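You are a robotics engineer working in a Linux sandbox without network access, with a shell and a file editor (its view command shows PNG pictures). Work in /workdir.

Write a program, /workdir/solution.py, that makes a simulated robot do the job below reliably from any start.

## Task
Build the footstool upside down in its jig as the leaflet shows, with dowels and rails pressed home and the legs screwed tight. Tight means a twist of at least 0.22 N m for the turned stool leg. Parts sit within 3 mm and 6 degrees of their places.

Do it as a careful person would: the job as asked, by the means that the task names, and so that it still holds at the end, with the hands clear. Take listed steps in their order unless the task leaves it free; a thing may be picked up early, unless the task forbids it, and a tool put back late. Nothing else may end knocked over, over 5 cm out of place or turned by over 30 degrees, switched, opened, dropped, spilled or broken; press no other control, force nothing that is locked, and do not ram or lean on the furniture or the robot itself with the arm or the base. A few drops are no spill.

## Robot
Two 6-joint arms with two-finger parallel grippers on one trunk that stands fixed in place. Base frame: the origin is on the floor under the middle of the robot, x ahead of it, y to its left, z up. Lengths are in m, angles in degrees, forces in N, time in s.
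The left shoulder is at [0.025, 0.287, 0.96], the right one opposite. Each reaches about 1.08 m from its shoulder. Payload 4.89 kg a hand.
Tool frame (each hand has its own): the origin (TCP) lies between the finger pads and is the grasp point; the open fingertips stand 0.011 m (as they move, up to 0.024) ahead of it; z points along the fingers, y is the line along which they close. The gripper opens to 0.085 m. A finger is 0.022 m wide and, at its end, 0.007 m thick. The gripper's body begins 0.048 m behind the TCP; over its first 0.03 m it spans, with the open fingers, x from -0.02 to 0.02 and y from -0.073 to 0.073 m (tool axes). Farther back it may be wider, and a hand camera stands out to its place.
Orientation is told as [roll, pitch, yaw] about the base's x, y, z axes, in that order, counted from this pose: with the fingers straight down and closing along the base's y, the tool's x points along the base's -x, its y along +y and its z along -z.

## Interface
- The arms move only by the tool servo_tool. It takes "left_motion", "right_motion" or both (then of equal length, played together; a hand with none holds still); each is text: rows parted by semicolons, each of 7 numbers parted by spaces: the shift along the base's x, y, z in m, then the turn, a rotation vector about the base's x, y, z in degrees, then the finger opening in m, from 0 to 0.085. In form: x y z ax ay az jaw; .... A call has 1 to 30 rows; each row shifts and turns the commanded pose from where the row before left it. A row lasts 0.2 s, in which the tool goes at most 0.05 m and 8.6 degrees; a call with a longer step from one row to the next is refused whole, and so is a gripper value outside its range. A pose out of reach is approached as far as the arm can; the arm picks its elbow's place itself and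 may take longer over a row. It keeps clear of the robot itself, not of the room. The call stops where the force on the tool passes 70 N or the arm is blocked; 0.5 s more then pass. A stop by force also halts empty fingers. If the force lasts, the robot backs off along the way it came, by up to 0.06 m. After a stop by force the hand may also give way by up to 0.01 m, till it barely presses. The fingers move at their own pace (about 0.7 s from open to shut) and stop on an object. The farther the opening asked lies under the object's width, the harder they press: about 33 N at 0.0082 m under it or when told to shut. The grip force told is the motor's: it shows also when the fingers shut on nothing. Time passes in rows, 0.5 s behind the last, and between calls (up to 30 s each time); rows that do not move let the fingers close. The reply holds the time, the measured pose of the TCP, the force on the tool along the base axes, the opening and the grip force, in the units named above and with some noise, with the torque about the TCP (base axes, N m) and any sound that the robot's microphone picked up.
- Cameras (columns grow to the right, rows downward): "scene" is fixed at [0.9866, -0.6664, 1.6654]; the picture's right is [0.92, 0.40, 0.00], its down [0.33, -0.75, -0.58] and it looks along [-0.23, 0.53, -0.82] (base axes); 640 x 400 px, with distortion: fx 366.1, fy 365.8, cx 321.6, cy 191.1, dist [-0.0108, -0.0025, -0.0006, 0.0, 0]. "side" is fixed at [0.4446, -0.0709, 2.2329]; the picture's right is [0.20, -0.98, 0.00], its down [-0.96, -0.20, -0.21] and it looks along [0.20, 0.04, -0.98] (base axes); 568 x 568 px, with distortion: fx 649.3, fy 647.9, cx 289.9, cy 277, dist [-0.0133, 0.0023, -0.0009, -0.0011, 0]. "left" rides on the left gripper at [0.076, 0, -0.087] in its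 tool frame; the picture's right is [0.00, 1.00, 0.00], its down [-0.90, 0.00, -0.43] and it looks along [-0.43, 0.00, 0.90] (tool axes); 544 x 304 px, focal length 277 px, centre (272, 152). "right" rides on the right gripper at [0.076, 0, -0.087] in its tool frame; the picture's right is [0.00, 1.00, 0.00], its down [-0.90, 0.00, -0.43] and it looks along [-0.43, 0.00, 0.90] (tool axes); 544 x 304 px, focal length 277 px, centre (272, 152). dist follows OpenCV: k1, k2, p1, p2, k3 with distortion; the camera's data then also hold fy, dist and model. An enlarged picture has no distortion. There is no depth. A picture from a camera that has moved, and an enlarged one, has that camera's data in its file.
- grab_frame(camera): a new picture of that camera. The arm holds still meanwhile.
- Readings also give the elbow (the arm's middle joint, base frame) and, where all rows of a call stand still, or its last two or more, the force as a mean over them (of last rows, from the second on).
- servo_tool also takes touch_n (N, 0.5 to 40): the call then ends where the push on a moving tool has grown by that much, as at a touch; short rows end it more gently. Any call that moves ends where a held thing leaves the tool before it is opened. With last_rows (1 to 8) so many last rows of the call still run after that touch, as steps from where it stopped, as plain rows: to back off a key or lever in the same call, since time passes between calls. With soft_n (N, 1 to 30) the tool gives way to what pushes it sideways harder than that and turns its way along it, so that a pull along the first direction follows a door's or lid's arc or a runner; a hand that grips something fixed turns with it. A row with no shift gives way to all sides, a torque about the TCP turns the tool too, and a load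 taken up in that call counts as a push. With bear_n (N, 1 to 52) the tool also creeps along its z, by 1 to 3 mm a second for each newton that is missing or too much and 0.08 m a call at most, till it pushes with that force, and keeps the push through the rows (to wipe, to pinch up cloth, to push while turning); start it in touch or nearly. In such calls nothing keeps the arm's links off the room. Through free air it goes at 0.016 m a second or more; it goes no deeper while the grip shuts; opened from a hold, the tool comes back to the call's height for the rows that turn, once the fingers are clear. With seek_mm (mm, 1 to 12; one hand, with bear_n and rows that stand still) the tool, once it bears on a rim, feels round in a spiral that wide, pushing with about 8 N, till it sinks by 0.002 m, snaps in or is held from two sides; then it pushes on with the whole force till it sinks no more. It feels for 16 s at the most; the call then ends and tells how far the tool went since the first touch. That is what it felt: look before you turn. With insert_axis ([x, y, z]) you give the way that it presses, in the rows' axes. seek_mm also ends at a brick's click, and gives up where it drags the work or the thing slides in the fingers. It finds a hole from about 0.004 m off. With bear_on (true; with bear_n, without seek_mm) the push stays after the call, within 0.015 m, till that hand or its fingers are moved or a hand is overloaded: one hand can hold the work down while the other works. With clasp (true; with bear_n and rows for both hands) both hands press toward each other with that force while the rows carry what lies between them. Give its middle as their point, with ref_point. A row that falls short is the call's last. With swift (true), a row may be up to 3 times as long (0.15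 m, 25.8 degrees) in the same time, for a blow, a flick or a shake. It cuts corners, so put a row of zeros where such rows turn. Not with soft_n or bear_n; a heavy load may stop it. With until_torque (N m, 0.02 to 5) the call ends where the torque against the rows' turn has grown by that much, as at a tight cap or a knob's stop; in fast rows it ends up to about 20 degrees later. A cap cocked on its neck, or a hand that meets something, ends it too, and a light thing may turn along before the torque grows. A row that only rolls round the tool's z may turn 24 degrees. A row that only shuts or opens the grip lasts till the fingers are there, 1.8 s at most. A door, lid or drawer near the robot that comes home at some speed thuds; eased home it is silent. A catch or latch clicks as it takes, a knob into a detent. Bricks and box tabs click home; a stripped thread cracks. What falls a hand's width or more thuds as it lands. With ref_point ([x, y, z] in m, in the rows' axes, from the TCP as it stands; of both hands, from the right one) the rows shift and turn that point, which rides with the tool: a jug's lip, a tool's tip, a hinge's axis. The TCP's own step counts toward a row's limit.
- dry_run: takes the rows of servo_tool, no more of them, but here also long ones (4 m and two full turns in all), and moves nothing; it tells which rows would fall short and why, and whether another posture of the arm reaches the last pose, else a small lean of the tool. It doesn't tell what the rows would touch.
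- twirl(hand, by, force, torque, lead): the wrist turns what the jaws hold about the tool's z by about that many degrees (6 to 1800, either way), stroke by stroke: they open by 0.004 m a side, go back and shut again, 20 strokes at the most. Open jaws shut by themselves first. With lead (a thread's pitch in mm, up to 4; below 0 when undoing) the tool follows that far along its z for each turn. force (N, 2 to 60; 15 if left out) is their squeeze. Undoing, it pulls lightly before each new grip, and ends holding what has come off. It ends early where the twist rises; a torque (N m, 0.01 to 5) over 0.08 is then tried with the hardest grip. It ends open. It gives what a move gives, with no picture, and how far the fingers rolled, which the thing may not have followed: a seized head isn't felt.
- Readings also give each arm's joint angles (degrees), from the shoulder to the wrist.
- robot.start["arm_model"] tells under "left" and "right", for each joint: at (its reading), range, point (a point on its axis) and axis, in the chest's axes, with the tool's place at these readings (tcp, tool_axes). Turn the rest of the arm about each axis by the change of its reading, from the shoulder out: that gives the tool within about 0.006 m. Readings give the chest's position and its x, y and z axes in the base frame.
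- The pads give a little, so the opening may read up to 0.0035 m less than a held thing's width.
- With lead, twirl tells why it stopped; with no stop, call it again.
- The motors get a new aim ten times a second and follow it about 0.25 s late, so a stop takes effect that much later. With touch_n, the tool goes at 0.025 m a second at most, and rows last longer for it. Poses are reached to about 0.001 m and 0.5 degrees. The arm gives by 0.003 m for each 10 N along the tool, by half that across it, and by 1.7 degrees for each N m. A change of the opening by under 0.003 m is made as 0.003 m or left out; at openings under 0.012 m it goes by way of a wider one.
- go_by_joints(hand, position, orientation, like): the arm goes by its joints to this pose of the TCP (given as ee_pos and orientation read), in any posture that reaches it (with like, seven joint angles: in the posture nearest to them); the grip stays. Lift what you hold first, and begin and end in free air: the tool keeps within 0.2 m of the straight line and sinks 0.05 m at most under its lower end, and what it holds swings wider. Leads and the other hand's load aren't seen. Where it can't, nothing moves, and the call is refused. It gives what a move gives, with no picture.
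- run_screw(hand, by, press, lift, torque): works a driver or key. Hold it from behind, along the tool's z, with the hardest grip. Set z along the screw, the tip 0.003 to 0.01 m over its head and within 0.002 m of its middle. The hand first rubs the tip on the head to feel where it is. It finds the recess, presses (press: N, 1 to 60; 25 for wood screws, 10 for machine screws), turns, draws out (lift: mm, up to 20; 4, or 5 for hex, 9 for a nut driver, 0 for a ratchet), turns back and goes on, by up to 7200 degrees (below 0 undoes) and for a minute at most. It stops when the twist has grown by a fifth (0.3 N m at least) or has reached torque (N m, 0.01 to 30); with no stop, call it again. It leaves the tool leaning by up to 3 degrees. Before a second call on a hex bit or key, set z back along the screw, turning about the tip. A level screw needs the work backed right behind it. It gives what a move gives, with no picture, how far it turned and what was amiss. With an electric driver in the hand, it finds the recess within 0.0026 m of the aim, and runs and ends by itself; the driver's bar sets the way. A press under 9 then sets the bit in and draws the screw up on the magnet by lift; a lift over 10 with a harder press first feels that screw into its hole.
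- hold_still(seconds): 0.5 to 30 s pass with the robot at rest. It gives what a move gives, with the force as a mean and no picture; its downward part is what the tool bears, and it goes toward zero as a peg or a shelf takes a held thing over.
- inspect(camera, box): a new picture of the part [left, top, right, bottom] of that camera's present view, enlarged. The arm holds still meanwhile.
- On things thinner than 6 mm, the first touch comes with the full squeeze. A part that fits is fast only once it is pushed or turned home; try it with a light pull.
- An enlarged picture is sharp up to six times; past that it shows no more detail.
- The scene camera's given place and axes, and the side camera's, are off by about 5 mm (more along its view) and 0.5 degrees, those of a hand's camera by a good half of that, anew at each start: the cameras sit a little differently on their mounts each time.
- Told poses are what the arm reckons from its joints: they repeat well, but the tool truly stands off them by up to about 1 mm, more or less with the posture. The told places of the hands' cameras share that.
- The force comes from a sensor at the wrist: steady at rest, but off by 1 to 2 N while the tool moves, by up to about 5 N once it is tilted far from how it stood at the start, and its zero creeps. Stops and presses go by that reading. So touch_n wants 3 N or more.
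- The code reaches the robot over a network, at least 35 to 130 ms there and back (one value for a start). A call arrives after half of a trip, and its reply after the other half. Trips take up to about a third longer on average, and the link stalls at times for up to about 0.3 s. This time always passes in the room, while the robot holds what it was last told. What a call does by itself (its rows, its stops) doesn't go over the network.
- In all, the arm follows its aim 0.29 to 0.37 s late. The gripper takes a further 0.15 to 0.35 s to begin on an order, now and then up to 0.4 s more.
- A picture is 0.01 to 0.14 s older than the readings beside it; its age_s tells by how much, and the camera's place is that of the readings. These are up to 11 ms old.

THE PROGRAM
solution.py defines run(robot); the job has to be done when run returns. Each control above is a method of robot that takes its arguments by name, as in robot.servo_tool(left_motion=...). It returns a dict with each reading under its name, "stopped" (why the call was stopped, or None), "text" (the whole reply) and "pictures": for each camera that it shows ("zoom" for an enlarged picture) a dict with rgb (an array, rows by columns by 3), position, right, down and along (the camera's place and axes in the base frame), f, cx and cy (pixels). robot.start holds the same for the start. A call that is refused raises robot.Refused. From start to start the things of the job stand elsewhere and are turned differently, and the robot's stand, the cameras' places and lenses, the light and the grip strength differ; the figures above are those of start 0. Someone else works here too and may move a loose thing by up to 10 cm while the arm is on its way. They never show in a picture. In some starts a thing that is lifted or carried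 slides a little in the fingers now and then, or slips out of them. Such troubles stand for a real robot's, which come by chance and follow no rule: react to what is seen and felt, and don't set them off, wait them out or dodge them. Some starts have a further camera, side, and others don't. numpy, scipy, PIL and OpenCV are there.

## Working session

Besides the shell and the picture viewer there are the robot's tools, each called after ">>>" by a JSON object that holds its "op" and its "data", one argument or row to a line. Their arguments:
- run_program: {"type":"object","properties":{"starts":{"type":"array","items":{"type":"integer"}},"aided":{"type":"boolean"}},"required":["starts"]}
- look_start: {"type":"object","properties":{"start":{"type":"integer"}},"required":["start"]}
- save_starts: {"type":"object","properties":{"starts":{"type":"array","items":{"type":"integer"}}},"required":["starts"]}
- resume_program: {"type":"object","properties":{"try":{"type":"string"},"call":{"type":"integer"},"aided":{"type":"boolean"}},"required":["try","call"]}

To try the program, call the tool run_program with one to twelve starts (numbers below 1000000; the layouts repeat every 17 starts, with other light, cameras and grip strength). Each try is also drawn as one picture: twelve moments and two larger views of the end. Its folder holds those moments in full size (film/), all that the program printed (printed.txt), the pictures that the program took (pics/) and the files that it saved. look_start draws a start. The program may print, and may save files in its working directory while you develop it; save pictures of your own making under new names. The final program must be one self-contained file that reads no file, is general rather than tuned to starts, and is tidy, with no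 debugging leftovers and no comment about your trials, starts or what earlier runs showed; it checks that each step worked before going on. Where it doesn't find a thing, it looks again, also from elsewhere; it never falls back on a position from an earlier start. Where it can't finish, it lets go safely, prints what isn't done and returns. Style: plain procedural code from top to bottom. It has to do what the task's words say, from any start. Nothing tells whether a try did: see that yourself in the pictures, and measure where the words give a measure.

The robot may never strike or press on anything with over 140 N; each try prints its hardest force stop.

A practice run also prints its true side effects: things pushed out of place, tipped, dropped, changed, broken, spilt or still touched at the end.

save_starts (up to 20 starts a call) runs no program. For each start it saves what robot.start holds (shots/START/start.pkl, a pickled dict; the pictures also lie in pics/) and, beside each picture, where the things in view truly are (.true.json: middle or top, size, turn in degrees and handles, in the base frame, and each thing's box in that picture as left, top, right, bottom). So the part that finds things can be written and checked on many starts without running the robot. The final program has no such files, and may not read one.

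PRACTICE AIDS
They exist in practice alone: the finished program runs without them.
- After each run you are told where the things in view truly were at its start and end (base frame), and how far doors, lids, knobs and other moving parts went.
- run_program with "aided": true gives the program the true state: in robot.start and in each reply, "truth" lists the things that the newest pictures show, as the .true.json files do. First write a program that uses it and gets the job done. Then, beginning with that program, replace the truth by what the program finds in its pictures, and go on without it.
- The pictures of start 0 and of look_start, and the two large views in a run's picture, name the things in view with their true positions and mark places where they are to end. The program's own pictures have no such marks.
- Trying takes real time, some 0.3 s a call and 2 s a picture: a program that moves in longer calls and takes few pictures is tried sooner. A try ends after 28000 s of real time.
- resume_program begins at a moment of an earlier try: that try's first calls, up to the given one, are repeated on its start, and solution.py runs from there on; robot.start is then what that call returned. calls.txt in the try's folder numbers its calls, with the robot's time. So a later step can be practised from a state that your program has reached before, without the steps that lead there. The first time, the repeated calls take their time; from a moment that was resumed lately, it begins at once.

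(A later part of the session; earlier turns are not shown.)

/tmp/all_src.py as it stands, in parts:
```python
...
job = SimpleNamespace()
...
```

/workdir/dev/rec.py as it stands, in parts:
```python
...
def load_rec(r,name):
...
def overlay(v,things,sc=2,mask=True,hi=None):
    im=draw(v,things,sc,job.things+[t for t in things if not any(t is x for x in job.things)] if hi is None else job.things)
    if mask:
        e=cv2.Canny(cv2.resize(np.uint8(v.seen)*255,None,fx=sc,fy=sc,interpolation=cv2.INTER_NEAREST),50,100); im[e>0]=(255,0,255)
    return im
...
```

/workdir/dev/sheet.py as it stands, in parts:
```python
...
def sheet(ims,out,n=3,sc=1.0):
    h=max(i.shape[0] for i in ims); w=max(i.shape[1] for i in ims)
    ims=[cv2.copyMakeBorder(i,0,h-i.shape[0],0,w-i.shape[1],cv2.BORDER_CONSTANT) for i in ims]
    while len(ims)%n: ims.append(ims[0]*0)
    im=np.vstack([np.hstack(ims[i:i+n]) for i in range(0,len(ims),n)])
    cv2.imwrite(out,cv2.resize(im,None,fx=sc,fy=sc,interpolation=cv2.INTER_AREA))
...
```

```bash
cd /workdir; cat src/70_handling.py; cat dev/hooks.py dev/build.py dev/lg.sh
```

```text
# ---------------------------------------------------------------- picking up and putting down

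def approach(hand, tool):
    """Goes in along the fingers to a pose, and stops if something is in the way."""
    for targets in (way_in(hand, tool)[2:0:-1], [tool]):
        stopped = send(hand, steps_through([tool_now(hand), *targets], 0.005) + still(1), touch_n=5)
        if stopped and length(tool_now(hand)[:3, 3] - tool[:3, 3]) > 0.003:
            raise Trouble("the fingers met something on the way", tool[:3, 3])


def grip_firmly(hand, kind, width):
    """Shuts the fingers and checks that what they hold is about as wide as it should be."""
    opening = job.opening[hand]
    set_opening(hand, 0.0)
    if abs(job.reading[hand + "_grip_width"] - width) > 0.003 + 0.1 * width:
        set_opening(hand, opening)
        raise Trouble(f"the fingers did not close on the {kind}", tool_now(hand)[:3, 3])


def centred(grip, planned):
    """A grip as the flat pads allow it: a part can only slide along them and swing between them."""
    off = inverse(planned) @ grip
    return planned @ pose(off[:3, 3] * (1, 0, 1), turn_between(np.eye(4), off) * (0, 1, 0))


def pick(plan):
    """Takes a last look at a part from close by, grips it and lifts it a little."""
    hand, part, grip = plan.hand, plan.part, plan.grip
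    part.tried.append(grip)
    job.snapped = False
    part.pose, spot = part.pose @ plan.spin, part.pose[:3, 3]
    job.opening[hand] = grip.opening
    travel(hand, way_in(hand, part.pose @ grip.askew @ grip.pose)[-1], 0.03)
    view, just_looked, job.just_looked = look(hand), job.just_looked, False
    found = fit(part, [view], (0.003, 0.003, 0.0003, 0.5, 0.5, 3))
    if found.score < (0.1 if just_looked else 0.2):
        raise Trouble(f"the {part.kind} is not where it was", spot)
    part.pose = found.pose
    if not just_looked and has_changed(view, spot):
        raise Trouble("something has been moved", spot)
    approach(hand, part.pose @ grip.askew @ grip.pose)
    grip_firmly(hand, part.kind, grip.width)
    origin = part.pose @ grip.askew
    job.hold = SimpleNamespace(hand=hand, part=part, grip=centred(inverse(origin) @ tool_now(hand), grip.pose),
                               planned=grip.pose, width=job.reading[hand + "_grip_width"], origin=origin)
    move(hand, shifted(tool_now(hand), 0.02 * UP), 0.007)


def release(hand):
    """Opens the fingers and draws them back."""
    job.hold, width = None, job.hold.width
    set_opening(hand, width + JAW_ROOM + 0.001)
    move(hand, backed(tool_now(hand), 0.05), 0.015)


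def lower(hand, tool, touch):
    """Goes gently down to a pose, or till the push is that many newtons."""
    return move(hand, tool, max(0.001, length(tool[:3, 3] - tool_now(hand)[:3, 3]) / 28), touch_n=touch)


def drag(push):
    """Slides a part along with a light push of the shut fingertips on its top, and looks where it went."""
    job.opening[push.hand] = 0.0
    travel(push.hand, shifted(push.tool, 0.025 * UP), 0.03)
    move(push.hand, shifted(push.tool, 0.006 * UP), 0.005)
    lower(push.hand, shifted(push.tool, -0.005 * UP), 4)
    pressing = shifted(tool_now(push.hand), -0.002 * UP)
    send(push.hand, steps_through([tool_now(push.hand), pressing, shifted(pressing, push.slide)], 0.0025) + still(1))
    move(push.hand, shifted(tool_now(push.hand), 0.03 * UP), 0.007)
    look_again(push.tool[:3, 3])


def put_down(goal):
    """Stands the held part down in a pose."""
    hand, part = job.hold.hand, job.hold.part
    travel(hand, shifted(goal, 0.025 * UP) @ job.hold.grip)
    move(hand, shifted(goal, 0.015 * UP) @ job.hold.grip)
    lower(hand, shifted(goal, -0.002 * UP) @ job.hold.grip, 4)
    release(hand)
    part.pose = goal


# ---------------------------------------------------------------- setting a part in its place

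def sights(part, goal):
    """What the watching camera enlarges: the foot of a part over its place, or both ends of a rail."""
    reach = 0.7 * part.shape.corners[:, 0].max() if "rail" in part.kind else 0
    low = bottom_of(part) if part.kind == "leg" else part.pose[2, 3]
    height = 0.7 * low + 0.3 * bottom_of(new_thing(part.kind, goal)) - goal[2, 3]
    return shifted(goal, height * UP)[:3, 3] + np.unique([-reach, reach])[:, None] * goal[:3, 0]


def post_watcher(hand, part, goal):
    """Takes a hand's camera to where it has a clear side view of a part, across the other hand's fingers."""
    target, tool = sights(part, goal).mean(axis=0), tool_now(OTHER[hand])
    points = apply(part.pose, part.shape.corners)
    points = points[points[:, 2] < points[:, 2].min() + 0.005][::3]
    points = np.vstack([points, points + 0.006 * UP, points - 0.01 * UP, sights(part, goal)])
    centres, radii = robot_balls(OTHER[hand])
    now = tool_now(hand) @ CAMERA
    eyes = [now[:3, 3]] if unit(target - now[:3, 3]) @ now[:3, 2] > 0.97 and length(target - now[:3, 3]) < 0.5 else []
    stays = len(eyes)
    eyes += [target + far * unit(out + slope * UP) for far in (0.27, 0.35, 0.44) for slope in (0.4, 0.6, 0.9)
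             for out in circle(24) if length(target + far * out - BASE[hand]) < 1.0]
    costs = []
    for eye in eyes:
        rays, line = unit(points - eye), unit(eye - target)
        along = rays @ (centres - eye).T
        covered = (dot(centres - eye, centres - eye) - along ** 2 < radii ** 2) & (along < length(points - eye)[:, None])
        covered = covered.any(axis=1) | hidden(points, eye, without(job.things, part))
        costs.append(3 * covered.mean() - 1.5 * min(abs(line @ tool[:3, 1]), 0.7) + line[2]
                     + 2 * length(eye - target) + 0.5 * length(eye - now[:3, 3])
                     + 4 * max(MIRROR[hand] * (eye - target)[1], 0))
    if stays and costs[0] < min(costs) + 0.5:
        return True
    return aim_camera(hand, [eyes[k] for k in np.argsort(costs)[:80]], target)


def stool_views(hand, part, goal, watched):
    """Views of a part. The stool is lined up on the working hand's view, and the watcher's views on the stool."""
    own = look(hand)
    follow_seat([own])
    if not watched:
        return [own]
    views = [look(OTHER[hand], point, 0.035 if part.kind == "dowel" else 0.055) for point in sights(part, goal)]
    spread = (0.0015, 0.0015, 0.0002, 0.2, 0.2, 0.1)
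    motion = best_motion(without(stool(), part), views, job.things, spread, REACHES, camera_pose(views[0])).motion
    for view in views:
        view.correction = inverse(motion)
    return [own] + views


def find_in_hand(views):
    """Finds how the held part sits between the fingers, which may have let it slide or swing."""
    hold, tool = job.hold, tool_now(job.hold.hand)
    pads, believed, found = tool @ pose((0, 0, 0.015)), tool @ inverse(centred(hold.grip, hold.planned)), []
    for slide, swing in sorted(grid((0, 0.005, -0.005, 0.01), (0, 7, -7, 14, -14)).tolist(),
                               key=lambda start: abs(start[0]) * 1000 + abs(start[1])):
        hold.part.pose = shifted(turned(believed, swing * pads[:3, 1], pads[:3, 3]), -slide * UP)
        found.append(fit(hold.part, views, (0.003, 0.0001, 0.003, 0.02, 5, 0.1), REACHES, pads))
        found[-1].merit = found[-1].score + 0.5 * found[-1].firmness - 0.1 * (len(found) > 1)
        if found[0].merit > 0.72:
            break
    best = max(found, key=lambda thing: thing.merit)
    hold.part.pose = best.pose if best.score > 0.3 else believed
    hold.grip = inverse(hold.part.pose) @ tool
    if best.score <= 0.3:
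        raise Trouble(f"the {hold.part.kind} has turned in the fingers", tool[:3, 3])


def set_in(place, goal):
    """Lines the held part up over its place, lowers it, and lets go once it is seen to be engaged."""
    hand, part, rules = job.hold.hand, job.hold.part, HANDLING[place.kind]
    others, local = without(job.things, part), inverse(job.seat.pose) @ goal

    def part_at(height):
        return shifted(job.seat.pose @ local, height * UP)

    def tool_at(height):
        return part_at(height) @ job.hold.grip

    def part_height():
        return part.pose[2, 3] - part_at(0)[2, 3]

    travel(hand, tool_at(rules.meets + 0.025), 0.03)
    move(hand, tool_at(rules.meets + 0.015))
    watched = post_watcher(OTHER[hand], part, goal)
    find_in_hand(stool_views(hand, part, part_at(0), watched))
    for attempt in range(4):
        for _ in range(3):
            joints, reached = solve_arm(hand, np.array([tool_at(rules.meets + 0.01), tool_at(rules.engaged)]))
            if not reached.all() or arm_clearance(hand, joints, job.hold.width, others).min() < 0:
                raise Trouble(f"the {part.kind} sits badly in the fingers", goal[:3, 3])
            move(hand, tool_at(rules.meets + 0.01), 0.01)
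            move(hand, tool_at(rules.meets + 0.005), 0.002)
            find_in_hand(stool_views(hand, part, part_at(0), watched))
            off = apply(part.pose, part.shape.corners) - apply(part_at(part_height()), part.shape.corners)
            if length(off).max() < 0.0006 + 0.005 * part.shape.radius:
                break
        heights = np.arange(0, rules.engaged, 0.001)
        gaps = arm_clearance(hand, solve_arm(hand, np.array([tool_at(h) for h in heights]))[0], job.hold.width, others)
        floor = heights[gaps < 0.0015].max(initial=-0.002)
        move(hand, tool_at(rules.meets + 0.002), 0.001)
        lower(hand, tool_at(floor), rules.touch)
        if part_height() > rules.engaged and attempt:
            send(hand, still(3), bear_n=rules.touch + 3, seek_mm=3, insert_axis=[0, 0, -1])
        if part_height() < rules.engaged + 0.001:
            height = height_in(place, stool_views(hand, part, part_at(0), watched), part)
            if height is not None and height < rules.engaged + 0.002:
                release(hand)
                place.part, part.pose = part, shifted(job.seat.pose @ place.local, height * UP)
                return
        move(hand, shifted(tool_now(hand), (rules.meets + 0.01 - part_height()) * UP), 0.005)
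        find_in_hand(stool_views(hand, part, part_at(0), watched))
    raise Trouble(f"the {part.kind} does not go into its place", goal[:3, 3])


# ---------------------------------------------------------------- pressing and screwing home

def press(place, spots, force):
    """Pushes a part down with shut fingertips, on one of the spots of its top."""
    goal, top = job.seat.pose @ place.local, place.part.shape.corners[:, 2].max()
    push = plan_push(apply(goal, [(x, y, top) for x, y in spots]), place.part)
    if push is None:
        raise Trouble(f"the {place.kind} cannot be reached for pressing", goal[:3, 3])
    over = top_of(place.part) - goal[2, 3] - top
    job.opening[push.hand] = 0.0
    travel(push.hand, shifted(push.tool, (over + 0.015) * UP), 0.03)
    move(push.hand, shifted(push.tool, (over + 0.004) * UP), 0.005)
    lower(push.hand, shifted(push.tool, -(0.004 + force / 2000) * UP), force)
    move(push.hand, shifted(push.tool, (over + 0.02) * UP), 0.007)
    return push.hand


def twist_on(leg, hand):
    """The torque with which a hand turns a leg clockwise, as its wrist reads it."""
    lever = tool_now(hand)[:3, 3] - leg.pose[:3, 3]
    return job.reading[hand + "_wrist_torque"][2] + np.cross(lever, job.reading[hand + "_force"])[2]


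def screw_tight(place):
    """Turns a leg clockwise, stroke by stroke, till the fingers twist it well beyond what counts as tight."""
    leg, seat_before = place.part, job.seat.pose
    hand, stroke = plan_strokes(leg, job.seat.pose @ place.local)
    job.opening[hand] = 0.05
    travel(hand, backed(stroke[0], 0.05), 0.03)
    follow_seat([look(hand)])
    stroke = job.seat.pose @ inverse(seat_before) @ stroke
    angles = np.arange(len(stroke)) * length(turn_between(stroke[0], stroke[1]))
    sinking = (angles / 360 * THREAD_PITCH + np.minimum(angles / 60, 1) * 0.001)[:, None]
    rows, wanted = steps_through(shifted(stroke, -sinking * UP), swing=8.5), TIGHT + 0.12
    approach(hand, stroke[0])
    for _ in range(int(7 * 360 / angles[-1]) + 4):
        grip_firmly(hand, "leg", 0.03)
        if not send(hand, rows, until_torque=TIGHT + 0.03):
            set_opening(hand, 0.04)
            send(hand, [-row for row in rows[::-1]] + still(1))
            continue
        twists = []
        for _ in range(3):
            move(hand, turned(tool_now(hand), -2.5 * UP, leg.pose[:3, 3]))
            twists.append(twist_on(leg, hand))
        set_opening(hand, 0.04)
        if np.median(twists) - twist_on(leg, hand) > wanted:
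            move(hand, backed(tool_now(hand), 0.05), 0.015)
            return hand
        reached = np.argmin([length(turn_between(tool, tool_now(hand))) for tool in stroke])
        send(hand, steps_through([tool_now(hand), *stroke[:reached + 1][::-1]], swing=8.5) + still(1))
        wanted = max(wanted - 0.03, TIGHT + 0.04)
    raise Trouble("the leg does not come tight", leg.pose[:3, 3])


def is_home(place, hand):
    """Looks whether a part is all the way down in its place."""
    goal, part = job.seat.pose @ place.local, place.part
    height = height_in(place, stool_views(hand, part, goal, post_watcher(OTHER[hand], part, goal)), part)
    if height is None:
        raise Trouble(f"the {place.kind} is not seen in its place", goal[:3, 3])
    place.done = height <= 0.0015
    part.pose = shifted(job.seat.pose @ place.local, (0 if place.done else height) * UP)
    return place.done


EXTRA_PRESS = True


def finish(place, hand=None):
    """Brings a part that is engaged in its place all the way home. Dowels and rails snap as they get there;
    a block mostly slides there by itself."""
    if place.kind == "leg":
        hand = screw_tight(place)
    elif place.kind == "block":
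        if hand and is_home(place, hand):
            return
        hand = press(place, [(0.02, -0.012), (-0.02, -0.012), (0, -0.016)], 20)
    else:
        end = 0 if place.kind == "dowel" else place.part.shape.corners[:, 0].max() / 2
        for x in (0, end, -end):
            if x == 0 and hand is None or not job.snapped or EXTRA_PRESS and end:
                hand = press(place, [(x, 0)], 40)
    job.snapped = False
    if not is_home(place, hand):
        raise Trouble(f"the {place.kind} does not go home", place.part.pose[:3, 3])




# ================================================================ DEV HOOKS (not part of the final program)
import base64, io, os, pickle, time, traceback, zlib
np.set_printoptions(precision=4, suppress=True, linewidth=200)
D = SimpleNamespace(call=0, f=None, depth=0, t=0.0, truth=None, n=0, fits=[], troubles=0)
_GRIPS = [g for k in HANDLING for g in HANDLING[k].grips]
_IDS = {id(s): ("s", k) for k, s in SHAPES.items()} | {id(g): ("g", i) for i, g in enumerate(_GRIPS)}


class _P(pickle.Pickler):
    def persistent_id(self, o):
        return _IDS.get(id(o))


class _U(pickle.Unpickler):
    def persistent_load(self, p):
        return SHAPES[p[1]] if p[0] == "s" else _GRIPS[min(p[1], len(_GRIPS) - 1)]


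def dumps(o):
    b = io.BytesIO(); _P(b).dump(o); return zlib.compress(b.getvalue())


def loads(b):
    return _U(io.BytesIO(zlib.decompress(b))).load()


def snapshot(full=False):
    keep = {id(t): t.stances for t in job.things}
    for t in job.things: t.stances = {}
    s = {k: v for k, v in vars(job).items() if k not in ("robot", "plain", "reading", "inset")}
    s["reading"] = {k: v for k, v in job.reading.items() if k not in ("pictures", "arm_model")}
    if full:
        s["inset"] = np.uint8(np.clip(job.inset / CELL, 0, 255))
        s["plain"] = {h: {k: (np.zeros(v.shape, np.uint8) if k == "rgb" else v) for k, v in job.plain[h].items()} for h in HANDS}
    s["call"] = D.call
    b = dumps(s)
    for t in job.things: t.stances = keep[id(t)]
    return b


def log(*a):
    if D.f:
        D.f.write(f"[{D.call} t={D.t:.0f} cpu={time.process_time():.0f}] " + "  " * D.depth + " ".join(str(x) for x in a) + "\n"); D.f.flush()


def mm(v):
    return "(" + ",".join(f"{x*1000:.1f}" for x in np.ravel(v)) + ")"


def dg(v):
    return "(" + ",".join(f"{x:.1f}" for x in np.ravel(v)) + ")"


class Proxy:
    def __init__(self, robot):
        self.r, self.start, self.Refused = robot, robot.start, robot.Refused

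    def __getattr__(self, name):
        def call(**kw):
            try:
                r = getattr(self.r, name)(**kw)
            except self.r.Refused as e:
                log("REFUSED", name, e); raise
            D.call += 1; D.t = r.get("t", D.t)
            if r.get("truth"): D.truth = r["truth"]
            opts = {k: v for k, v in kw.items() if not k.endswith("motion")}
            if name not in ("grab_frame", "inspect"):
                hand = kw.get("hand") or ("left" if "left_motion" in kw else "right")
                heard = [l for l in r["text"].split("\n") if "heard" in l]
                if r["stopped"] or heard or opts or VERBOSE:
                    log("~", name, hand, opts, "STOP:" + r["stopped"] if r["stopped"] else "", heard or "", "p", mm(r[hand + "_ee_pos"]), "F", dg(r[hand + "_force"]),
                        "M", np.round(r[hand + "_wrist_torque"], 2), "w", mm(r[hand + "_grip_width"]))
            return r
        return call


def truth_of(kind, p):
    key = {"dowel": "dowel", "long rail": "long", "short rail": "short", "block": "block", "leg": "leg"}[kind]
    c = [t for t in (D.truth or []) if key in t["name"] and "centre" in t]
    if not c: return ""
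    t = min(c, key=lambda t: length(np.array(t["centre"]) - p))
    return f"truth{mm(t['centre'])} tilt {t.get('tilt')} yaw {t.get('yaw')}"


def about(part):
    c = apply(part.pose, (part.shape.corners.max(0) + part.shape.corners.min(0)) / 2)
    return f"{part.kind}{mm(c)} z{np.round(part.pose[:3, 2], 3)} " + truth_of(part.kind, c)


def wrap(name, before=None, after=None):
    if name not in globals(): return
    f = globals()[name]

    def g(*a, **k):
        if before: log(name, before(*a, **k))
        D.depth += 1
        try:
            r = f(*a, **k)
        except Trouble as e:
            D.depth -= 1; log(name, "TROUBLE", e.args[0]); raise
        D.depth -= 1
        if after:
            s = after(r, *a, **k)
            if s is not None: log(name, "->", s)
        return r
    globals()[name] = g


def fits():
    if not D.fits: return ""
    b = max(D.fits, key=lambda t: getattr(t, "merit", t.score + 0.3 * t.firmness))
    return f"[{len(D.fits)}: s{b.score:.2f} f{b.firmness:.2f} n{b.evidence}]" if b.score > 0.15 else ""


def record(tag, views, extra=None):
    D.fits = []
    if D.f:
        os.makedirs("rec", exist_ok=True)
        open(f"rec/{D.call:04d}_{tag}.pkl", "wb").write(pickle.dumps(dict(
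            state=snapshot(), views=[(v.hand, v.call, v.reading, v.correction, v.picture) for v in views], extra=extra, truth=D.truth)))
    return ""


def _tag_view(v, hand, picture):
    v.call, v.reading = D.call, {k: x for k, x in job.reading.items() if k not in ("pictures", "arm_model", "truth", "text")}
    v.picture = {k: x for k, x in picture.items() if k != "rgb"}
    v.rgb = picture["rgb"]


def grip_text(grip):
    return f"grip(cost {grip.cost:.1f} tilt {np.degrees(np.arccos(-grip.pose[2, 2])):.0f} p{mm(grip.pose[:3, 3])} lean {length(turn_between(np.eye(4), grip.askew)):.0f})"


def install():
    wrap("read_picture", None, _tag_view)
    wrap("survey", lambda: "", lambda r: "\n   " + "\n   ".join(about(t) for t in loose()) + f"\n   missing {[(k, missing(k)) for k in RESTS if missing(k)]} seat {mm(job.seat.pose[:3, 3])}")
    wrap("look_again", lambda s: mm(s), lambda r, s: f"missing {[(k, missing(k)) for k in RESTS if missing(k)]}\n   " + "\n   ".join(about(t) for t in loose() if length(t.pose[:2, 3] - s[:2]) < 0.2))
    wrap("take_stock", lambda v, *a: record("stock", v) + str(len(v)))
    wrap("pick", lambda p: f"{p.hand} {about(p.part)} {grip_text(p.grip)} cost {p.cost:.1f} goal {mm(p.goal[:3, 3])}", lambda r, p: f"width {mm(job.hold.width)} " + D.seen)
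    wrap("has_changed", lambda v, s: record("changed", [v], s), lambda r, *a: r or None)
    wrap("fit", None, lambda r, t, v, *a, **k: setattr(D, "seen", f"look s{r.score:.2f} n{r.evidence} moved {mm(r.pose[:3, 3] - t.pose[:3, 3])}"))
    wrap("put_down", lambda g: mm(g[:3, 3]))
    wrap("set_in", lambda pl, g: f"{pl.kind} {mm(g[:3, 3])}", lambda r, pl, g: about(pl.part))
    wrap("post_watcher", None, lambda r, h, *a: f"{r} {mm((tool_now(h) @ CAMERA)[:3, 3])}")
    wrap("stool_views", None, lambda r, *a: "corr " + " ".join(mm(apply(v.correction, a[2][:3, 3]) - a[2][:3, 3]) for v in r[:2]) + f" seat {mm(job.seat.pose[:3, 3])} yaw {turn_between(np.eye(4), job.seat.pose)[2]:.2f}")
    wrap("find_in_hand", lambda v, *a: record("hand", v), lambda r, *a: f"{about(job.hold.part)} off {mm((inverse(job.hold.planned) @ job.hold.grip)[:3, 3])} {dg(turn_between(np.eye(4), inverse(job.hold.planned) @ job.hold.grip))} " + fits())
    wrap("height_in", lambda pl, v, *a: record("height", v, ([p is pl for p in job.places].index(True), len(a))), lambda r, pl, v, *a: None if r is None and not a and not fits() else ("None" if r is None else mm(r)) + " " + fits())
    wrap("fit", None, lambda r, *a, **k: D.fits.append(r))
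    wrap("fit", None, lambda r, t, v, *a, **k: f"{t.kind} moved {mm(r.pose[:3, 3] - t.pose[:3, 3])} {dg(turn_between(t.pose, r.pose))} score {r.score:.2f} firm {r.firmness:.2f} ev {r.evidence}" if len(v) <= 3 else None)
    wrap("press", lambda pl, s, f: f"{pl.kind} {s[0]} {f}")
    wrap("drag", lambda p: f"{p.hand} {mm(p.tool[:3, 3])} z{p.tool[:3, 2]} slide {mm(p.slide)}")
    wrap("screw_tight", lambda pl, *a: "")
    wrap("twist_on", None, lambda r, *a: round(r, 2))
    wrap("is_home", None, lambda r, pl, *a: f"{r} {about(pl.part)}")
    wrap("clear_hands", lambda: setattr(D, "troubles", D.troubles + 1) or "")
    wrap("park", lambda h: h)
    wrap("stand_aside", lambda t, *a: [x.kind for x in t], lambda r, *a: r)
    wrap("plan_regrip", lambda *a: "")
    for name in EXTRA_WRAPS:
        wrap(name, lambda *a, **k: "", lambda r, *a, **k: str(r)[:80].replace("\n", " "))
    step = globals()["next_step"]

    def next_step_():
        os.makedirs("state", exist_ok=True)
        open(f"state/{D.call:04d}.bin", "wb").write(snapshot(True))
        log("=== STEP", {k: sum(int(p.done) for p in job.places if p.kind == k) for k in PARTS})
        if STOP_WHEN and eval(STOP_WHEN): raise SystemExit
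        return step()
    globals()["next_step"] = next_step_


_real_run = run


def run(robot):
    D.f = open("dbg.txt", "w")
    D.truth = robot.start.get("truth")
    install()
    if STATE:
        def restore():
            s = loads(base64.b64decode(STATE))
            s["inset"] = np.float32(s["inset"]) * CELL
            D.call = s.pop("call"); s.pop("reading")
            vars(job).update(s)
        globals()["survey"] = restore
        robot.start.setdefault("pictures", {})
    try:
        exec(PRELUDE, globals())
        _real_run(Proxy(robot))
    except SystemExit:
        pass
    except Exception:
        log(traceback.format_exc()); print(traceback.format_exc()[-1500:])
    log("END", {k: sum(int(p.done) for p in job.places if p.kind == k) for k in PARTS})
"""python dev/build.py [final] [state=RUN/CALL] [stop=EXPR] [verbose] [pre=FILE] [wrap=a,b]"""
import sys,glob,base64
a=dict((x.split('=',1)+[''])[:2] for x in sys.argv[1:])
src=''.join(open(f).read() for f in sorted(glob.glob('/workdir/src/*.py')))
if 'final' not in a:
    st=''
    if 'state' in a:
        r,c=a['state'].rsplit('/',1); d=glob.glob(f'/workdir/runs/{r}*')[0]
        st=base64.b64encode(open(f'{d}/state/{int(c):04d}.bin','rb').read()).decode()
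    pre=open(a['pre']).read() if 'pre' in a else ''
    src+=f"\n\nSTATE = {st!r}\nSTOP_WHEN = {a.get('stop','')!r}\nVERBOSE = {'verbose' in a}\nPRELUDE = {pre!r}\nEXTRA_WRAPS = {[x for x in a.get('wrap','').split(',') if x]!r}\n"+open('/workdir/dev/hooks.py').read()
compile(src,'s','exec')
open('/workdir/solution.py','w').write(src.rstrip()+'\n')
print(len(src.split('\n')),'lines')
#!/bin/bash
# lg.sh RUN FROM TO [extra grep -v]
awk -v a=${2:-0} -v b=${3:-99999} '/^\[/{split(substr($1,2),x," "); c=x[1]+0} c>=a && c<=b' /workdir/runs/$1/dbg.txt | grep -v "~ servo_tool [a-z]* {} *  p" | grep -v "fit -> \|find_in_hand $\|height_in $\|has_changed $\| park \|${4:-zzzz}" | sed -e 's/; the commanded pose now lies.*tool got//' -e 's/the force on the tool changed by as much as was asked/touch/' -e 's/ cpu=[0-9]*//' -e 's/~ servo_tool/~/' -e 's/stopped in //' -e 's/ (\(left\|right\) hand)//' | cut -c1-${W:-200}
```

```bash
cd /workdir; for s in 7 15 8 11 16 0 10 12; do echo == $s; grep -n "TROUBLE" runs/017_start$s/dbg.txt | grep -v "^[0-9]*:\[[0-9]* t=[0-9]* cpu=[0-9]*\]   " | cut -c1-110 | head -20; tail -1 runs/017_start$s/dbg.txt; cat runs/017_start$s/printed.txt | sort | uniq -c; done; ls runs/017_start3; cat runs/017_start3/dbg.txt | tail -5 | cut -c1-200
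```

```text
== 7
626:[391 t=855 cpu=77] is_home TROUBLE the long rail is not seen in its place
928:[593 t=1298 cpu=89] pick TROUBLE the fingers did not close on the block
1201:[739 t=1665 cpu=112] is_home TROUBLE the block is not seen in its place
[1040 t=2700 cpu=527] END {'dowel': 8, 'long rail': 2, 'short rail': 2, 'block': 3, 'leg': 0}
      4 Looking again: no block is to be had.
      1 Looking again: the block is not seen in its place.
      1 Looking again: the fingers did not close on the block.
      1 Looking again: the long rail is not seen in its place.
      1 Not done: 1 x block, 4 x leg.
== 15
787:[491 t=1155 cpu=109] set_in TROUBLE a short rail slipped out of the fingers
1159:[698 t=1648 cpu=124] put_down TROUBLE a block slipped out of the fingers
[1061 t=2851 cpu=646] END {'dowel': 8, 'long rail': 2, 'short rail': 2, 'block': 3, 'leg': 0}
      1 Looking again: a block slipped out of the fingers.
      1 Looking again: a short rail slipped out of the fingers.
      4 Looking again: no block is to be had.
      2 Looking again: the dowel does not go home.
      1 Not done: 1 x block, 4 x leg.
== 8
565:[352 t=805 cpu=105] pick TROUBLE the fingers did not close on the long rail
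1045:[636 t=1450 cpu=123] pick TROUBLE something has been moved
[979 t=2395 cpu=138] END {'dowel': 8, 'long rail': 2, 'short rail': 2, 'block': 4, 'leg': 4}
      1 Looking again: something has been moved.
      1 Looking again: the dowel does not go home.
      1 Looking again: the fingers did not close on the long rail.
      1 The footstool is built.
== 11
676:[420 t=930 cpu=82] pick TROUBLE the fingers met something on the way
948:[576 t=1268 cpu=92] pick TROUBLE a block slipped out of the fingers
980:[592 t=1311 cpu=94] is_home TROUBLE the block is not seen in its place
[917 t=2177 cpu=106] END {'dowel': 8, 'long rail': 2, 'short rail': 2, 'block': 4, 'leg': 4}
      1 Looking again: a block slipped out of the fingers.
      1 Looking again: the block is not seen in its place.
      1 Looking again: the fingers met something on the way.
      1 The footstool is built.
== 16
591:[370 t=891 cpu=81] pick TROUBLE the fingers met something on the way
611:[384 t=933 cpu=83] pick TROUBLE the fingers met something on the way
[1045 t=2612 cpu=114] END {'dowel': 8, 'long rail': 2, 'short rail': 2, 'block': 4, 'leg': 4}
      2 Looking again: the dowel does not go home.
      2 Looking again: the fingers met something on the way.
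      1 The footstool is built.
== 0
682:[416 t=978 cpu=75] pick TROUBLE the fingers did not close on the long rail
776:[477 t=1128 cpu=79] set_in TROUBLE a short rail slipped out of the fingers
[1008 t=2504 cpu=133] END {'dowel': 8, 'long rail': 2, 'short rail': 2, 'block': 4, 'leg': 4}
      1 Looking again: a short rail slipped out of the fingers.
      2 Looking again: the dowel does not go home.
      1 Looking again: the fingers did not close on the long rail.
      1 The footstool is built.
== 10
1087:[648 t=1521 cpu=91] pick TROUBLE a block slipped out of the fingers
1138:[668 t=1569 cpu=92] set_in TROUBLE the block has turned in the fingers
1325:[733 t=1712 cpu=97] set_in TROUBLE a leg slipped out of the fingers
[1039 t=2582 cpu=109] END {'dowel': 8, 'long rail': 2, 'short rail': 2, 'block': 4, 'leg': 4}
      1 Looking again: a block slipped out of the fingers.
      1 Looking again: a leg slipped out of the fingers.
      1 Looking again: the block has turned in the fingers.
      3 Looking again: the dowel does not go home.
      1 The footstool is built.
== 12
[1069 t=2619 cpu=112] END {'dowel': 8, 'long rail': 2, 'short rail': 2, 'block': 4, 'leg': 4}
      4 Looking again: the dowel does not go home.
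      1 The footstool is built.
dbg.txt
pics
printed.txt
solution.py
[19 t=40 cpu=1]   ~ servo_tool right {}   p (608.7,-99.2,1075.4) F (1.1,-0.4,-0.5) M [ 0.04  0.17 -0.01] w (85.3)
[21 t=42 cpu=1]   ~ servo_tool right {}   p (608.7,-310.2,1076.1) F (1.3,0.8,-0.1) M [-0.11  0.19 -0.01] w (85.3)
[23 t=45 cpu=1]   ~ servo_tool right {}   p (608.3,-520.1,1076.2) F (1.2,0.3,0.2) M [-0.06  0.2   0.  ] w (85.3)
[25 t=48 cpu=1]   ~ servo_tool right {}   p (798.3,-420.6,1040.8) F (-0.2,-0.4,0.4) M [ 0.09 -0.11 -0.02] w (85.3)
[27 t=50 cpu=2]   ~ servo_tool right {}   p (792.1,-231.5,1041.4) F (0.8,-0.6,-0.2) M [ 0.11  0.06 -0.01] w (85.3)
```

```bash
cd /workdir; W=230 dev/lg.sh 017_start7 555 640; echo; W=230 dev/lg.sh 017_start7 725 800 | head -70
```

```text
[557 t=1215]   stool_views -> corr (0.0,0.0,0.0) (1.0,-0.0,-0.2) seat (791.2,149.7,757.7) yaw -0.19
[557 t=1215]   find_in_hand -> short rail(792.4,281.0,823.5) z[-0.004  0.002  1.   ] truth(792.0,281.0,824.0) tilt 0 yaw -90.0 off (1.3,-0.5,-0.6) (0.0,-0.2,-0.1) [1: s0.66 f0.71 n133]
[562 t=1220]   stool_views -> corr (0.0,0.0,0.0) (0.0,-0.4,-0.4) seat (791.0,149.2,757.8) yaw 0.07
[562 t=1220]   find_in_hand -> short rail(791.0,278.8,814.1) z[ 0.003 -0.002  1.   ] truth(791.0,279.0,814.0) tilt 0 yaw -90.0 off (0.7,-0.4,-0.3) (0.0,-0.1,0.0) [1: s0.63 f0.66 n133]
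[564 t=1230]   ~ left {'touch_n': 12}   p (790.1,278.7,799.4) F (-1.4,0.3,6.0) M [0.   0.04 0.  ] w (19.8)
[567 t=1230]   stool_views -> corr (0.0,0.0,0.0) (-0.5,-0.2,-0.7) seat (790.6,149.5,757.6) yaw 0.14
[567 t=1230]   height_in -> (0.6) [4: s0.74 f0.67 n117]
[569 t=1235] set_in -> short rail(790.2,279.5,775.2) z[ 0. -0.  1.] truth(791.0,279.0,776.0) tilt 0 yaw -90.0
[569 t=1235] press short rail (0, 0) 40
[573 t=1247]   ~ left {'touch_n': 40} STOP:row 27: touch ['heard: snap'] p (791.0,279.5,815.5) F (0.4,0.1,4.1) M [-0.03 -0.02 -0.02] w (0.0)
[574 t=1248] press short rail (np.float64(0.04475), 0) 40
[577 t=1258]   ~ left {'touch_n': 40} STOP:row 27: touch  p (836.8,279.5,815.6) F (-0.7,-2.1,4.3) M [ 0.   -0.05  0.01] w (0.0)
[578 t=1260] press short rail (np.float64(-0.04475), 0) 40
[581 t=1270]   ~ left {'touch_n': 40} STOP:row 25: touch  p (745.7,278.9,815.6) F (-1.7,-2.0,4.5) M [-0.05 -0.02 -0.03] w (0.0)
[582 t=1271]   post_watcher -> True (725.4,37.9,904.3)
[585 t=1271]   stool_views -> corr (0.0,0.0,0.0) (0.1,-0.1,-0.5) seat (790.8,149.6,757.4) yaw -0.02
[585 t=1271]   height_in -> (-0.4) [4: s0.80 f0.81 n118]
[585 t=1271] is_home -> True short rail(790.9,279.6,774.4) z[ 0. -0.  1.] truth(791.0,279.0,775.0) tilt 0 yaw -90.0
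[585 t=1271] === STEP {'dowel': 8, 'long rail': 2, 'short rail': 2, 'block': 0, 'leg': 0}
[585 t=1271] pick left block(662.1,-66.2,755.4) z[0. 0. 1.] truth(664.0,-64.0,756.0) tilt 0 yaw -29.0 grip(cost 0.0 tilt 0 p(-0.0,3.3,26.5) lean 0) cost 1.2 goal (860.8,249.6,772.9)
[590 t=1291]   ~ left {'touch_n': 5}   p (664.3,-63.7,793.7) F (0.2,-0.1,0.4) M [ 0.03 -0.01  0.  ] w (42.9)
[591 t=1293]   ~ left {'touch_n': 5}   p (663.1,-64.2,781.5) F (0.1,0.2,0.6) M [-0.05 -0.01 -0.01] w (42.9)
[593 t=1298] pick TROUBLE the fingers did not close on the block
[593 t=1298] clear_hands 
[594 t=1300]   ~ left {'touch_n': 10}   p (663.0,-64.0,832.1) F (0.0,-0.3,-0.3) M [ 0.03 -0.02 -0.02] w (42.9)
[594 t=1300] look_again (663.2,-64.1,781.4)
[604 t=1327]   take_stock 4
[604 t=1327]     height_in -> None [7: s0.27 f0.22 n231]
[604 t=1327]     height_in -> None [7: s0.27 f0.22 n249]
[604 t=1327]     height_in -> None [7: s0.29 f0.17 n132]
[604 t=1327]     height_in -> None [7: s0.37 f0.25 n273]
[604 t=1327] look_again -> missing []
   block(835.4,-132.6,755.4) z[0. 0. 1.] truth(836.0,-134.0,756.0) tilt 0 yaw -76.0
   block(661.1,-150.8,755.4) z[-0. -0.  1.] truth(661.0,-152.0,756.0) tilt 0 yaw -29.0
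[604 t=1327] === STEP {'dowel': 8, 'long rail': 2, 'short rail': 2, 'block': 0, 'leg': 0}
[604 t=1327] pick left block(661.1,-150.8,755.4) z[-0. -0.  1.] truth(661.0,-152.0,756.0) tilt 0 yaw -29.0 grip(cost 0.0 tilt 0 p(-0.0,3.3,26.5) lean 0) cost 1.3 goal (861.8,249.4,773.4)
[609 t=1347]   ~ left {'touch_n': 5}   p (660.7,-151.5,794.7) F (-0.1,-0.6,0.9) M [ 0.11 -0.05 -0.02] w (42.9)
[610 t=1349]   ~ left {'touch_n': 5}   p (660.7,-151.5,782.2) F (-0.3,-0.2,0.6) M [ 0.04 -0.07  0.  ] w (42.9)
[612 t=1353] pick -> width (34.9) look s0.71 n99 moved (0.0,-0.8,-0.0)
[612 t=1353] set_in block (861.8,249.4,773.4)
[616 t=1368]   post_watcher -> True (737.5,31.7,908.4)
[618 t=1368]   stool_views -> corr (0.0,0.0,0.0) (-0.1,-0.4,0.2) seat (790.6,149.2,757.9) yaw -0.10
[618 t=1368]   find_in_hand -> block(864.4,252.4,831.9) z[ 0.004 -0.002  1.   ] truth(865.0,252.0,832.0) tilt 1 yaw -45.0 off (-0.4,-0.3,0.2) (-0.0,-0.3,-0.1) [1: s0.61 f0.54 n160]
[622 t=1372]   stool_views -> corr (0.0,0.0,0.0) (-1.0,-0.1,-0.0) seat (789.6,149.2,758.1) yaw -0.13
[622 t=1372]   find_in_hand -> block(862.3,251.0,821.4) z[-0.003  0.     1.   ] truth(863.0,251.0,821.0) tilt 0 yaw -45.0 off (-0.7,-0.2,0.5) (-0.0,-0.3,-0.0) [1: s0.60 f0.50 n160]
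[624 t=1382]   ~ left {'touch_n': 8}   p (863.2,250.9,815.6) F (0.1,-0.3,0.1) M [ 0.03  0.   -0.02] w (34.9)
[626 t=1382]   stool_views -> corr (0.0,0.0,0.0) (-0.3,-0.3,-0.1) seat (790.3,149.3,757.8) yaw -0.10
[626 t=1382]   height_in -> (16.0) [7: s0.67 f0.63 n139]
[628 t=1387] set_in -> block(862.8,251.5,789.3) z[ 0. -0.  1.] truth(863.0,251.0,774.0) tilt 0 yaw -46.0
[629 t=1388]   post_watcher -> True (795.4,6.9,880.7)
[631 t=1388]   stool_views -> corr (0.0,0.0,0.0) (0.1,-0.4,-0.6) seat (790.8,149.0,757.8) yaw 0.03
[631 t=1388]   height_in -> (-0.0) [7: s0.66 f0.62 n166]
[631 t=1388] is_home -> True block(863.0,251.4,773.3) z[ 0. -0.  1.] truth(863.0,251.0,774.0) tilt 0 yaw -46.0
[631 t=1388] === STEP {'dowel': 8, 'long rail': 2, 'short rail': 2, 'block': 1, 'leg': 0}
[631 t=1388] pick right block(835.4,-132.6,755.4) z[0. 0. 1.] truth(836.0,-134.0,756.0) tilt 0 yaw -76.0 grip(cost 1.0 tilt 15 p(-6.0,3.3,25.7) lean 0) cost 3.3 goal (720.7,249.0,773.3)
[635 t=1403]   ~ right {'touch_n': 5}   p (834.1,-123.7,792.7) F (0.3,0.5,0.7) M [-0.01  0.05 -0.03] w (43.2)
[636 t=1404]   ~ right {'touch_n': 5}   p (834.0,-127.3,781.2) F (1.0,0.6,0.7) M [-0.02  0.12 -0.07] w (43.2)
[638 t=1408] pick -> width (34.9) look s0.69 n104 moved (0.6,-0.1,0.1)
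[638 t=1408] set_in block (720.7,249.0,773.3)

[732 t=1645]     take_stock 12
[732 t=1645]       height_in -> (2.6) [7: s0.43 f0.36 n224]
[732 t=1645]   look_again -> missing []
   
[732 t=1645] === STEP {'dowel': 8, 'long rail': 2, 'short rail': 2, 'block': 3, 'leg': 0}
[732 t=1645] press block (0.02, -0.012) 20
[735 t=1658]   ~ right {'touch_n': 20}   p (743.4,43.9,798.3) F (-0.4,-0.1,-0.2) M [ 0.03 -0.05 -0.02] w (0.0)
[737 t=1665]   post_watcher -> True (721.0,300.9,871.5)
[739 t=1665]   stool_views -> corr (0.0,0.0,0.0) (-1.5,0.3,0.0) seat (790.3,148.5,757.7) yaw -0.07
[739 t=1665]   height_in -> None [7: s0.26 f0.12 n134]
[739 t=1665] is_home TROUBLE the block is not seen in its place
[739 t=1665] clear_hands 
[739 t=1665] look_again (720.5,49.7,773.1)
[749 t=1690]   take_stock 4
[749 t=1690]     height_in -> None [7: s0.34 f0.25 n348]
[766 t=1740]   take_stock 12
[766 t=1740]     height_in -> None [7: s0.36 f0.19 n925]
[792 t=1826]   take_stock 24
[792 t=1826]     height_in -> None [7: s0.36 f0.17 n1057]
```

```bash
cd /workdir; W=230 dev/lg.sh 017_start15 680 800 | head -60
```

```text
[681 t=1599]     ~ right {'touch_n': 5}   p (1011.0,-333.8,897.3) F (0.3,1.6,0.5) M [-0.2   0.03 -0.08] w (40.5)
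[682 t=1600]     ~ right {'touch_n': 5}   p (1016.1,-337.0,886.0) F (0.0,1.5,0.8) M [-0.18  0.01 -0.07] w (40.5)
[684 t=1604]   pick -> width (29.1) look s0.36 n20 moved (1.5,-0.6,0.0)
[684 t=1604]   put_down (800.0,-520.0,815.0)
[688 t=1617]     ~ right {'touch_n': 4} STOP:row 18: touch  p (791.8,-511.7,886.1) F (-0.4,1.4,1.2) M [-0.19 -0.08 -0.03] w (29.1)
[690 t=1621] stand_aside -> True
[690 t=1621] === STEP {'dowel': 8, 'long rail': 2, 'short rail': 2, 'block': 3, 'leg': 0}
[690 t=1621] plan_regrip 
[690 t=1621] pick right block(1070.7,-253.7,755.5) z[-0.  0.  1.] truth(1071.0,-252.0,756.0) tilt 0 yaw 93.0 grip(cost 5.5 tilt 30 p(-22.4,8.2,14.7) lean 8) cost 9.1 goal (791.0,49.0,773.3)
[694 t=1640]   ~ right {'touch_n': 5}   p (1061.1,-278.5,780.2) F (0.7,-0.1,0.2) M [-0.02  0.1   0.04] w (70.8)
[695 t=1642]   ~ right {'touch_n': 5}   p (1066.3,-274.0,770.0) F (0.1,0.0,0.3) M [-0.03  0.04  0.01] w (70.8)
[697 t=1645] pick -> width (60.9) look s0.67 n101 moved (0.0,1.7,0.1)
[697 t=1645] put_down (791.0,49.0,773.3)
[698 t=1648]   ~ right {} STOP:row 11: the held thing left the tool; the commanded pose is now the measured one  p (964.3,-109.1,862.3) F (1.0,0.0,-1.3) M [0.06 0.1  0.06] w (0.0)
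[698 t=1648] put_down TROUBLE a block slipped out of the fingers
[698 t=1648] clear_hands 
[698 t=1648] look_again (960.6,-86.9,845.0)
[706 t=1662]   take_stock 4
[706 t=1662]     height_in -> None [7: s0.24 f0.17 n122]
[722 t=1702]   take_stock 12
[722 t=1702]     height_in -> None [7: s0.37 f0.25 n442]
[748 t=1784]   take_stock 24
[748 t=1784]     height_in -> None [7: s0.37 f0.22 n713]
[786 t=1895]   take_stock 42
[786 t=1895]     height_in -> None [7: s0.37 f0.21 n1312]
[786 t=1895] look_again -> missing [('block', 1)]
   
[786 t=1895] === STEP {'dowel': 8, 'long rail': 2, 'short rail': 2, 'block': 3, 'leg': 0}
[786 t=1895] clear_hands 
[786 t=1895] look_again (790.5,48.7,758.1)
[796 t=1951]   take_stock 4
[796 t=1951]     height_in -> None [7: s0.37 f0.34 n299]
```

```bash
cd /workdir; W=230 dev/lg.sh 017_start7 672 732; ls runs/017_start7/rec | tail -22 | tr '\n' ' '; ls runs/017_start15/rec | tail -22 | tr '\n' ' '; cat dev/rec.py dev/top.py
```

```text
[673 t=1498]   post_watcher -> True (795.9,292.3,909.2)
[675 t=1498]   stool_views -> corr (0.0,0.0,0.0) (-0.6,0.6,-0.1) seat (791.1,149.3,757.5) yaw 0.07
[675 t=1498]   find_in_hand -> block(862.5,48.2,831.1) z[0.006 0.004 1.   ] truth(862.0,48.0,831.0) tilt 0 yaw -135.0 off (0.1,-0.3,-0.2) (0.0,-0.4,0.1) [1: s0.71 f0.72 n166]
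[679 t=1502]   stool_views -> corr (0.0,0.0,0.0) (-0.7,0.7,-0.1) seat (791.1,149.3,757.7) yaw 0.08
[679 t=1502]   find_in_hand -> block(863.3,47.0,820.8) z[ 0.003 -0.004  1.   ] truth(863.0,47.0,821.0) tilt 1 yaw -135.0 off (0.0,-0.3,-0.2) (0.0,-0.5,0.1) [1: s0.72 f0.76 n165]
[681 t=1510]   ~ right {'touch_n': 8}   p (859.2,42.6,817.5) F (-0.6,-0.8,0.5) M [ 0.1  -0.08  0.01] w (34.9)
[683 t=1510]   stool_views -> corr (0.0,0.0,0.0) (-1.1,0.4,-0.3) seat (790.7,149.2,757.4) yaw 0.02
[683 t=1510]   height_in -> (18.9) [7: s0.72 f0.61 n144]
[685 t=1515] set_in -> block(863.1,46.9,791.8) z[-0. -0.  1.] truth(863.0,47.0,774.0) tilt 0 yaw -135.0
[685 t=1515]   post_watcher -> True (796.0,292.1,909.2)
[687 t=1515]   stool_views -> corr (0.0,0.0,0.0) (-0.2,0.2,-0.1) seat (791.2,149.1,757.5) yaw 0.14
[687 t=1515]   height_in -> (0.6) [7: s0.65 f0.61 n165]
[687 t=1515] is_home -> True block(863.8,46.9,773.0) z[-0. -0.  1.] truth(863.0,47.0,774.0) tilt 0 yaw -135.0
[687 t=1515] === STEP {'dowel': 8, 'long rail': 2, 'short rail': 2, 'block': 3, 'leg': 0}
[687 t=1515] stand_aside ['block']
[687 t=1515] stand_aside -> False
[687 t=1515] stand_aside []
[687 t=1515] stand_aside -> False
[687 t=1515] stand_aside ['leg']
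[687 t=1515]   pick right leg(876.5,-296.8,832.9) z[-0. -0.  1.]  grip(cost 0.0 tilt 0 p(-0.0,0.0,68.3) lean 0) cost 0.2 goal (740.0,-130.0,814.9)
[691 t=1536]     ~ right {'touch_n': 5}   p (877.3,-297.3,913.5) F (-0.3,-0.3,0.4) M [ 0.05 -0.05 -0.01] w (40.0)
[692 t=1538]     ~ right {'touch_n': 5}   p (877.3,-297.5,901.6) F (-0.5,-0.1,0.2) M [ 0.03 -0.07  0.  ] w (40.0)
[694 t=1541]   pick -> width (28.8) look s0.76 n100 moved (0.2,-0.6,0.0)
[694 t=1541]   put_down (740.0,-130.0,814.9)
[697 t=1550]     ~ right {'touch_n': 4} STOP:row 19: touch  p (740.4,-129.9,883.5) F (-0.2,0.0,0.8) M [-0.02 -0.04 -0.01] w (28.8)
[699 t=1554] stand_aside -> True
[699 t=1554] === STEP {'dowel': 8, 'long rail': 2, 'short rail': 2, 'block': 3, 'leg': 0}
[699 t=1554] stand_aside ['block']
[699 t=1554] stand_aside -> False
[699 t=1554] stand_aside []
[699 t=1554] stand_aside -> False
[699 t=1554] drag right (1089.0,-197.9,794.4) z[ 0.6824  0.394  -0.6157] slide (-70.7,-70.7,0.0)
[703 t=1568]   ~ right {'touch_n': 4} STOP:row 11: touch  p (1089.5,-197.3,794.6) F (-0.6,-2.1,0.6) M [ 0.29 -0.15  0.12] w (0.0)
[706 t=1580]   look_again (1089.0,-197.9,794.4)
[716 t=1606]     take_stock 4
[732 t=1645]     take_stock 12
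[732 t=1645]       height_in -> (2.6) [7: s0.43 f0.36 n224]
[732 t=1645]   look_again -> missing []
   
[732 t=1645] === STEP {'dowel': 8, 'long rail': 2, 'short rail': 2, 'block': 3, 'leg': 0}
[732 t=1645] press block (0.02, -0.012) 20
0830_height.pkl 0830_stock.pkl 0840_height.pkl 0840_stock.pkl 0857_height.pkl 0857_stock.pkl 0883_height.pkl 0883_stock.pkl 0921_height.pkl 0921_stock.pkl 0931_height.pkl 0931_stock.pkl 0948_height.pkl 0948_stock.pkl 0974_height.pkl 0974_stock.pkl 1012_height.pkl 1012_stock.pkl 1022_height.pkl 1022_stock.pkl 1039_height.pkl 1039_stock.pkl 0813_height.pkl 0813_stock.pkl 0839_height.pkl 0839_stock.pkl 0877_height.pkl 0877_stock.pkl 0887_height.pkl 0887_stock.pkl 0904_height.pkl 0904_stock.pkl 0930_height.pkl 0930_stock.pkl 0968_height.pkl 0968_stock.pkl 0978_height.pkl 0978_stock.pkl 0995_height.pkl 0995_stock.pkl 1021_height.pkl 1021_stock.pkl 1059_height.pkl 1059_stock.pkl """Offline access to records made by the hooks."""
from lib import *
import lib, json
STATE='';STOP_WHEN='';VERBOSE=False;PRELUDE='';EXTRA_WRAPS=[]
_h=open('/workdir/dev/hooks.py').read()
exec(_h[:_h.index('_real_run = run')],globals())
def rdir(r): return glob.glob(f'/workdir/runs/{r}')[0] if glob.glob(f'/workdir/runs/{r}') else glob.glob(f'/workdir/runs/{r}*')[0]
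def load_rec(r,name):
    d=rdir(r); f=name if name.startswith('/') else glob.glob(f'{d}/rec/{name}*')[0]
    R=pickle.load(open(f,'rb')); s=loads(R['state']); s.pop('call'); vars(job).update(s); now=job.reading
    V=[]
    files=sorted((x for x in glob.glob(f'{d}/pics/*.png') if not os.path.basename(x).startswith('000')),key=lambda x:int(os.path.basename(x).split('_')[0]))
    calls=[int(l.split()[0]) for l in open(d+'/calls.txt') if 'grab_frame' in l or 'inspect' in l]
    byc=dict(zip(calls[::-1],files[::-1]))
    for hand,call,reading,corr,pic in R['views']:
        p=[byc[call]]
        pic=dict(pic,rgb=cv2.imread(p[0])[:,:,::-1].copy()); job.reading=reading
        v=read_picture(hand,pic); v.rgb=pic['rgb']; v.correction=corr; v.call=call; v.reading=reading; V.append(v)
    job.reading=now
    return V,R
def overlay(v,things,sc=2,mask=True,hi=None):
    im=draw(v,things,sc,job.things+[t for t in things if not any(t is x for x in job.things)] if hi is None else job.things)
    if mask:
        e=cv2.Canny(cv2.resize(np.uint8(v.seen)*255,None,fx=sc,fy=sc,interpolation=cv2.INTER_NEAREST),50,100); im[e>0]=(255,0,255)
    return im
def load_state(r,c):
    s=loads(open(f'{rdir(r)}/state/{c:04d}.bin','rb').read()); s['inset']=np.float32(s['inset'])*CELL; s.pop('call'); vars(job).update(s)
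if __name__=='__main__':
    ims=[]
    for name in sys.argv[2:]:
        V,R=load_rec(sys.argv[1],name)
        ims+=[overlay(v,job.things,1.5) for v in V]
    sheet(ims,'/workdir/v/a.png',2)
from lib import *
def topview(mid,half=0.2,sc=1500,hi=None):
    n=int(2*half*sc); im=np.full((n,n,3),60,np.uint8)
    for t in sorted(job.things,key=top_of):
        c=apply(t.pose,t.shape.corners)[:,:2]; px=np.int32(np.column_stack([(mid[1]-c[:,1])*sc+n/2,(mid[0]-c[:,0])*sc+n/2]))
        g=int(np.clip(100+(top_of(t)-job.bench_z)*2500,0,255)); h=cv2.convexHull(px)
        cv2.fillConvexPoly(im,h,(0,0,255) if t is hi else (g//2,g,g)); cv2.polylines(im,[h],True,(0,0,0),1)
    return im
```

```bash
cd /workdir/dev; export OMP_NUM_THREADS=1 OPENBLAS_NUM_THREADS=1; ls ../runs/017_start7/ ../runs/017_start7/film; python - <<'E'
from rec import *
V,R=load_rec('017_start7','0732_stock')
print([(t['name'],t.get('centre'),t.get('tilt'),t.get('yaw')) for t in R['truth'] if 'block' in t['name']])
sheet([overlay(v,job.things,1) for v in V],'/workdir/v/a.png',3)
E
```

```text
../runs/017_start7/:
calls.txt
dbg.txt
film
film.png
pics
printed.txt
rec
solution.py
state

../runs/017_start7/film:
00_0s.png
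01_57s.png
02_120s.png
03_252s.png
04_398s.png
05_613s.png
06_851s.png
07_1054s.png
08_1307s.png
09_1797s.png
10_2215s.png
11_2700s.png
[('bored corner block', [0.863, 0.251, 0.774], 0, -46.0), ('bored corner block', [0.863, 0.047, 0.774], 0, -135.0), ('bored corner block', [1.072, -0.187, 0.758], 90, -65.0), ('bored corner block', [0.72, 0.251, 0.774], 0, 44.0)]
```

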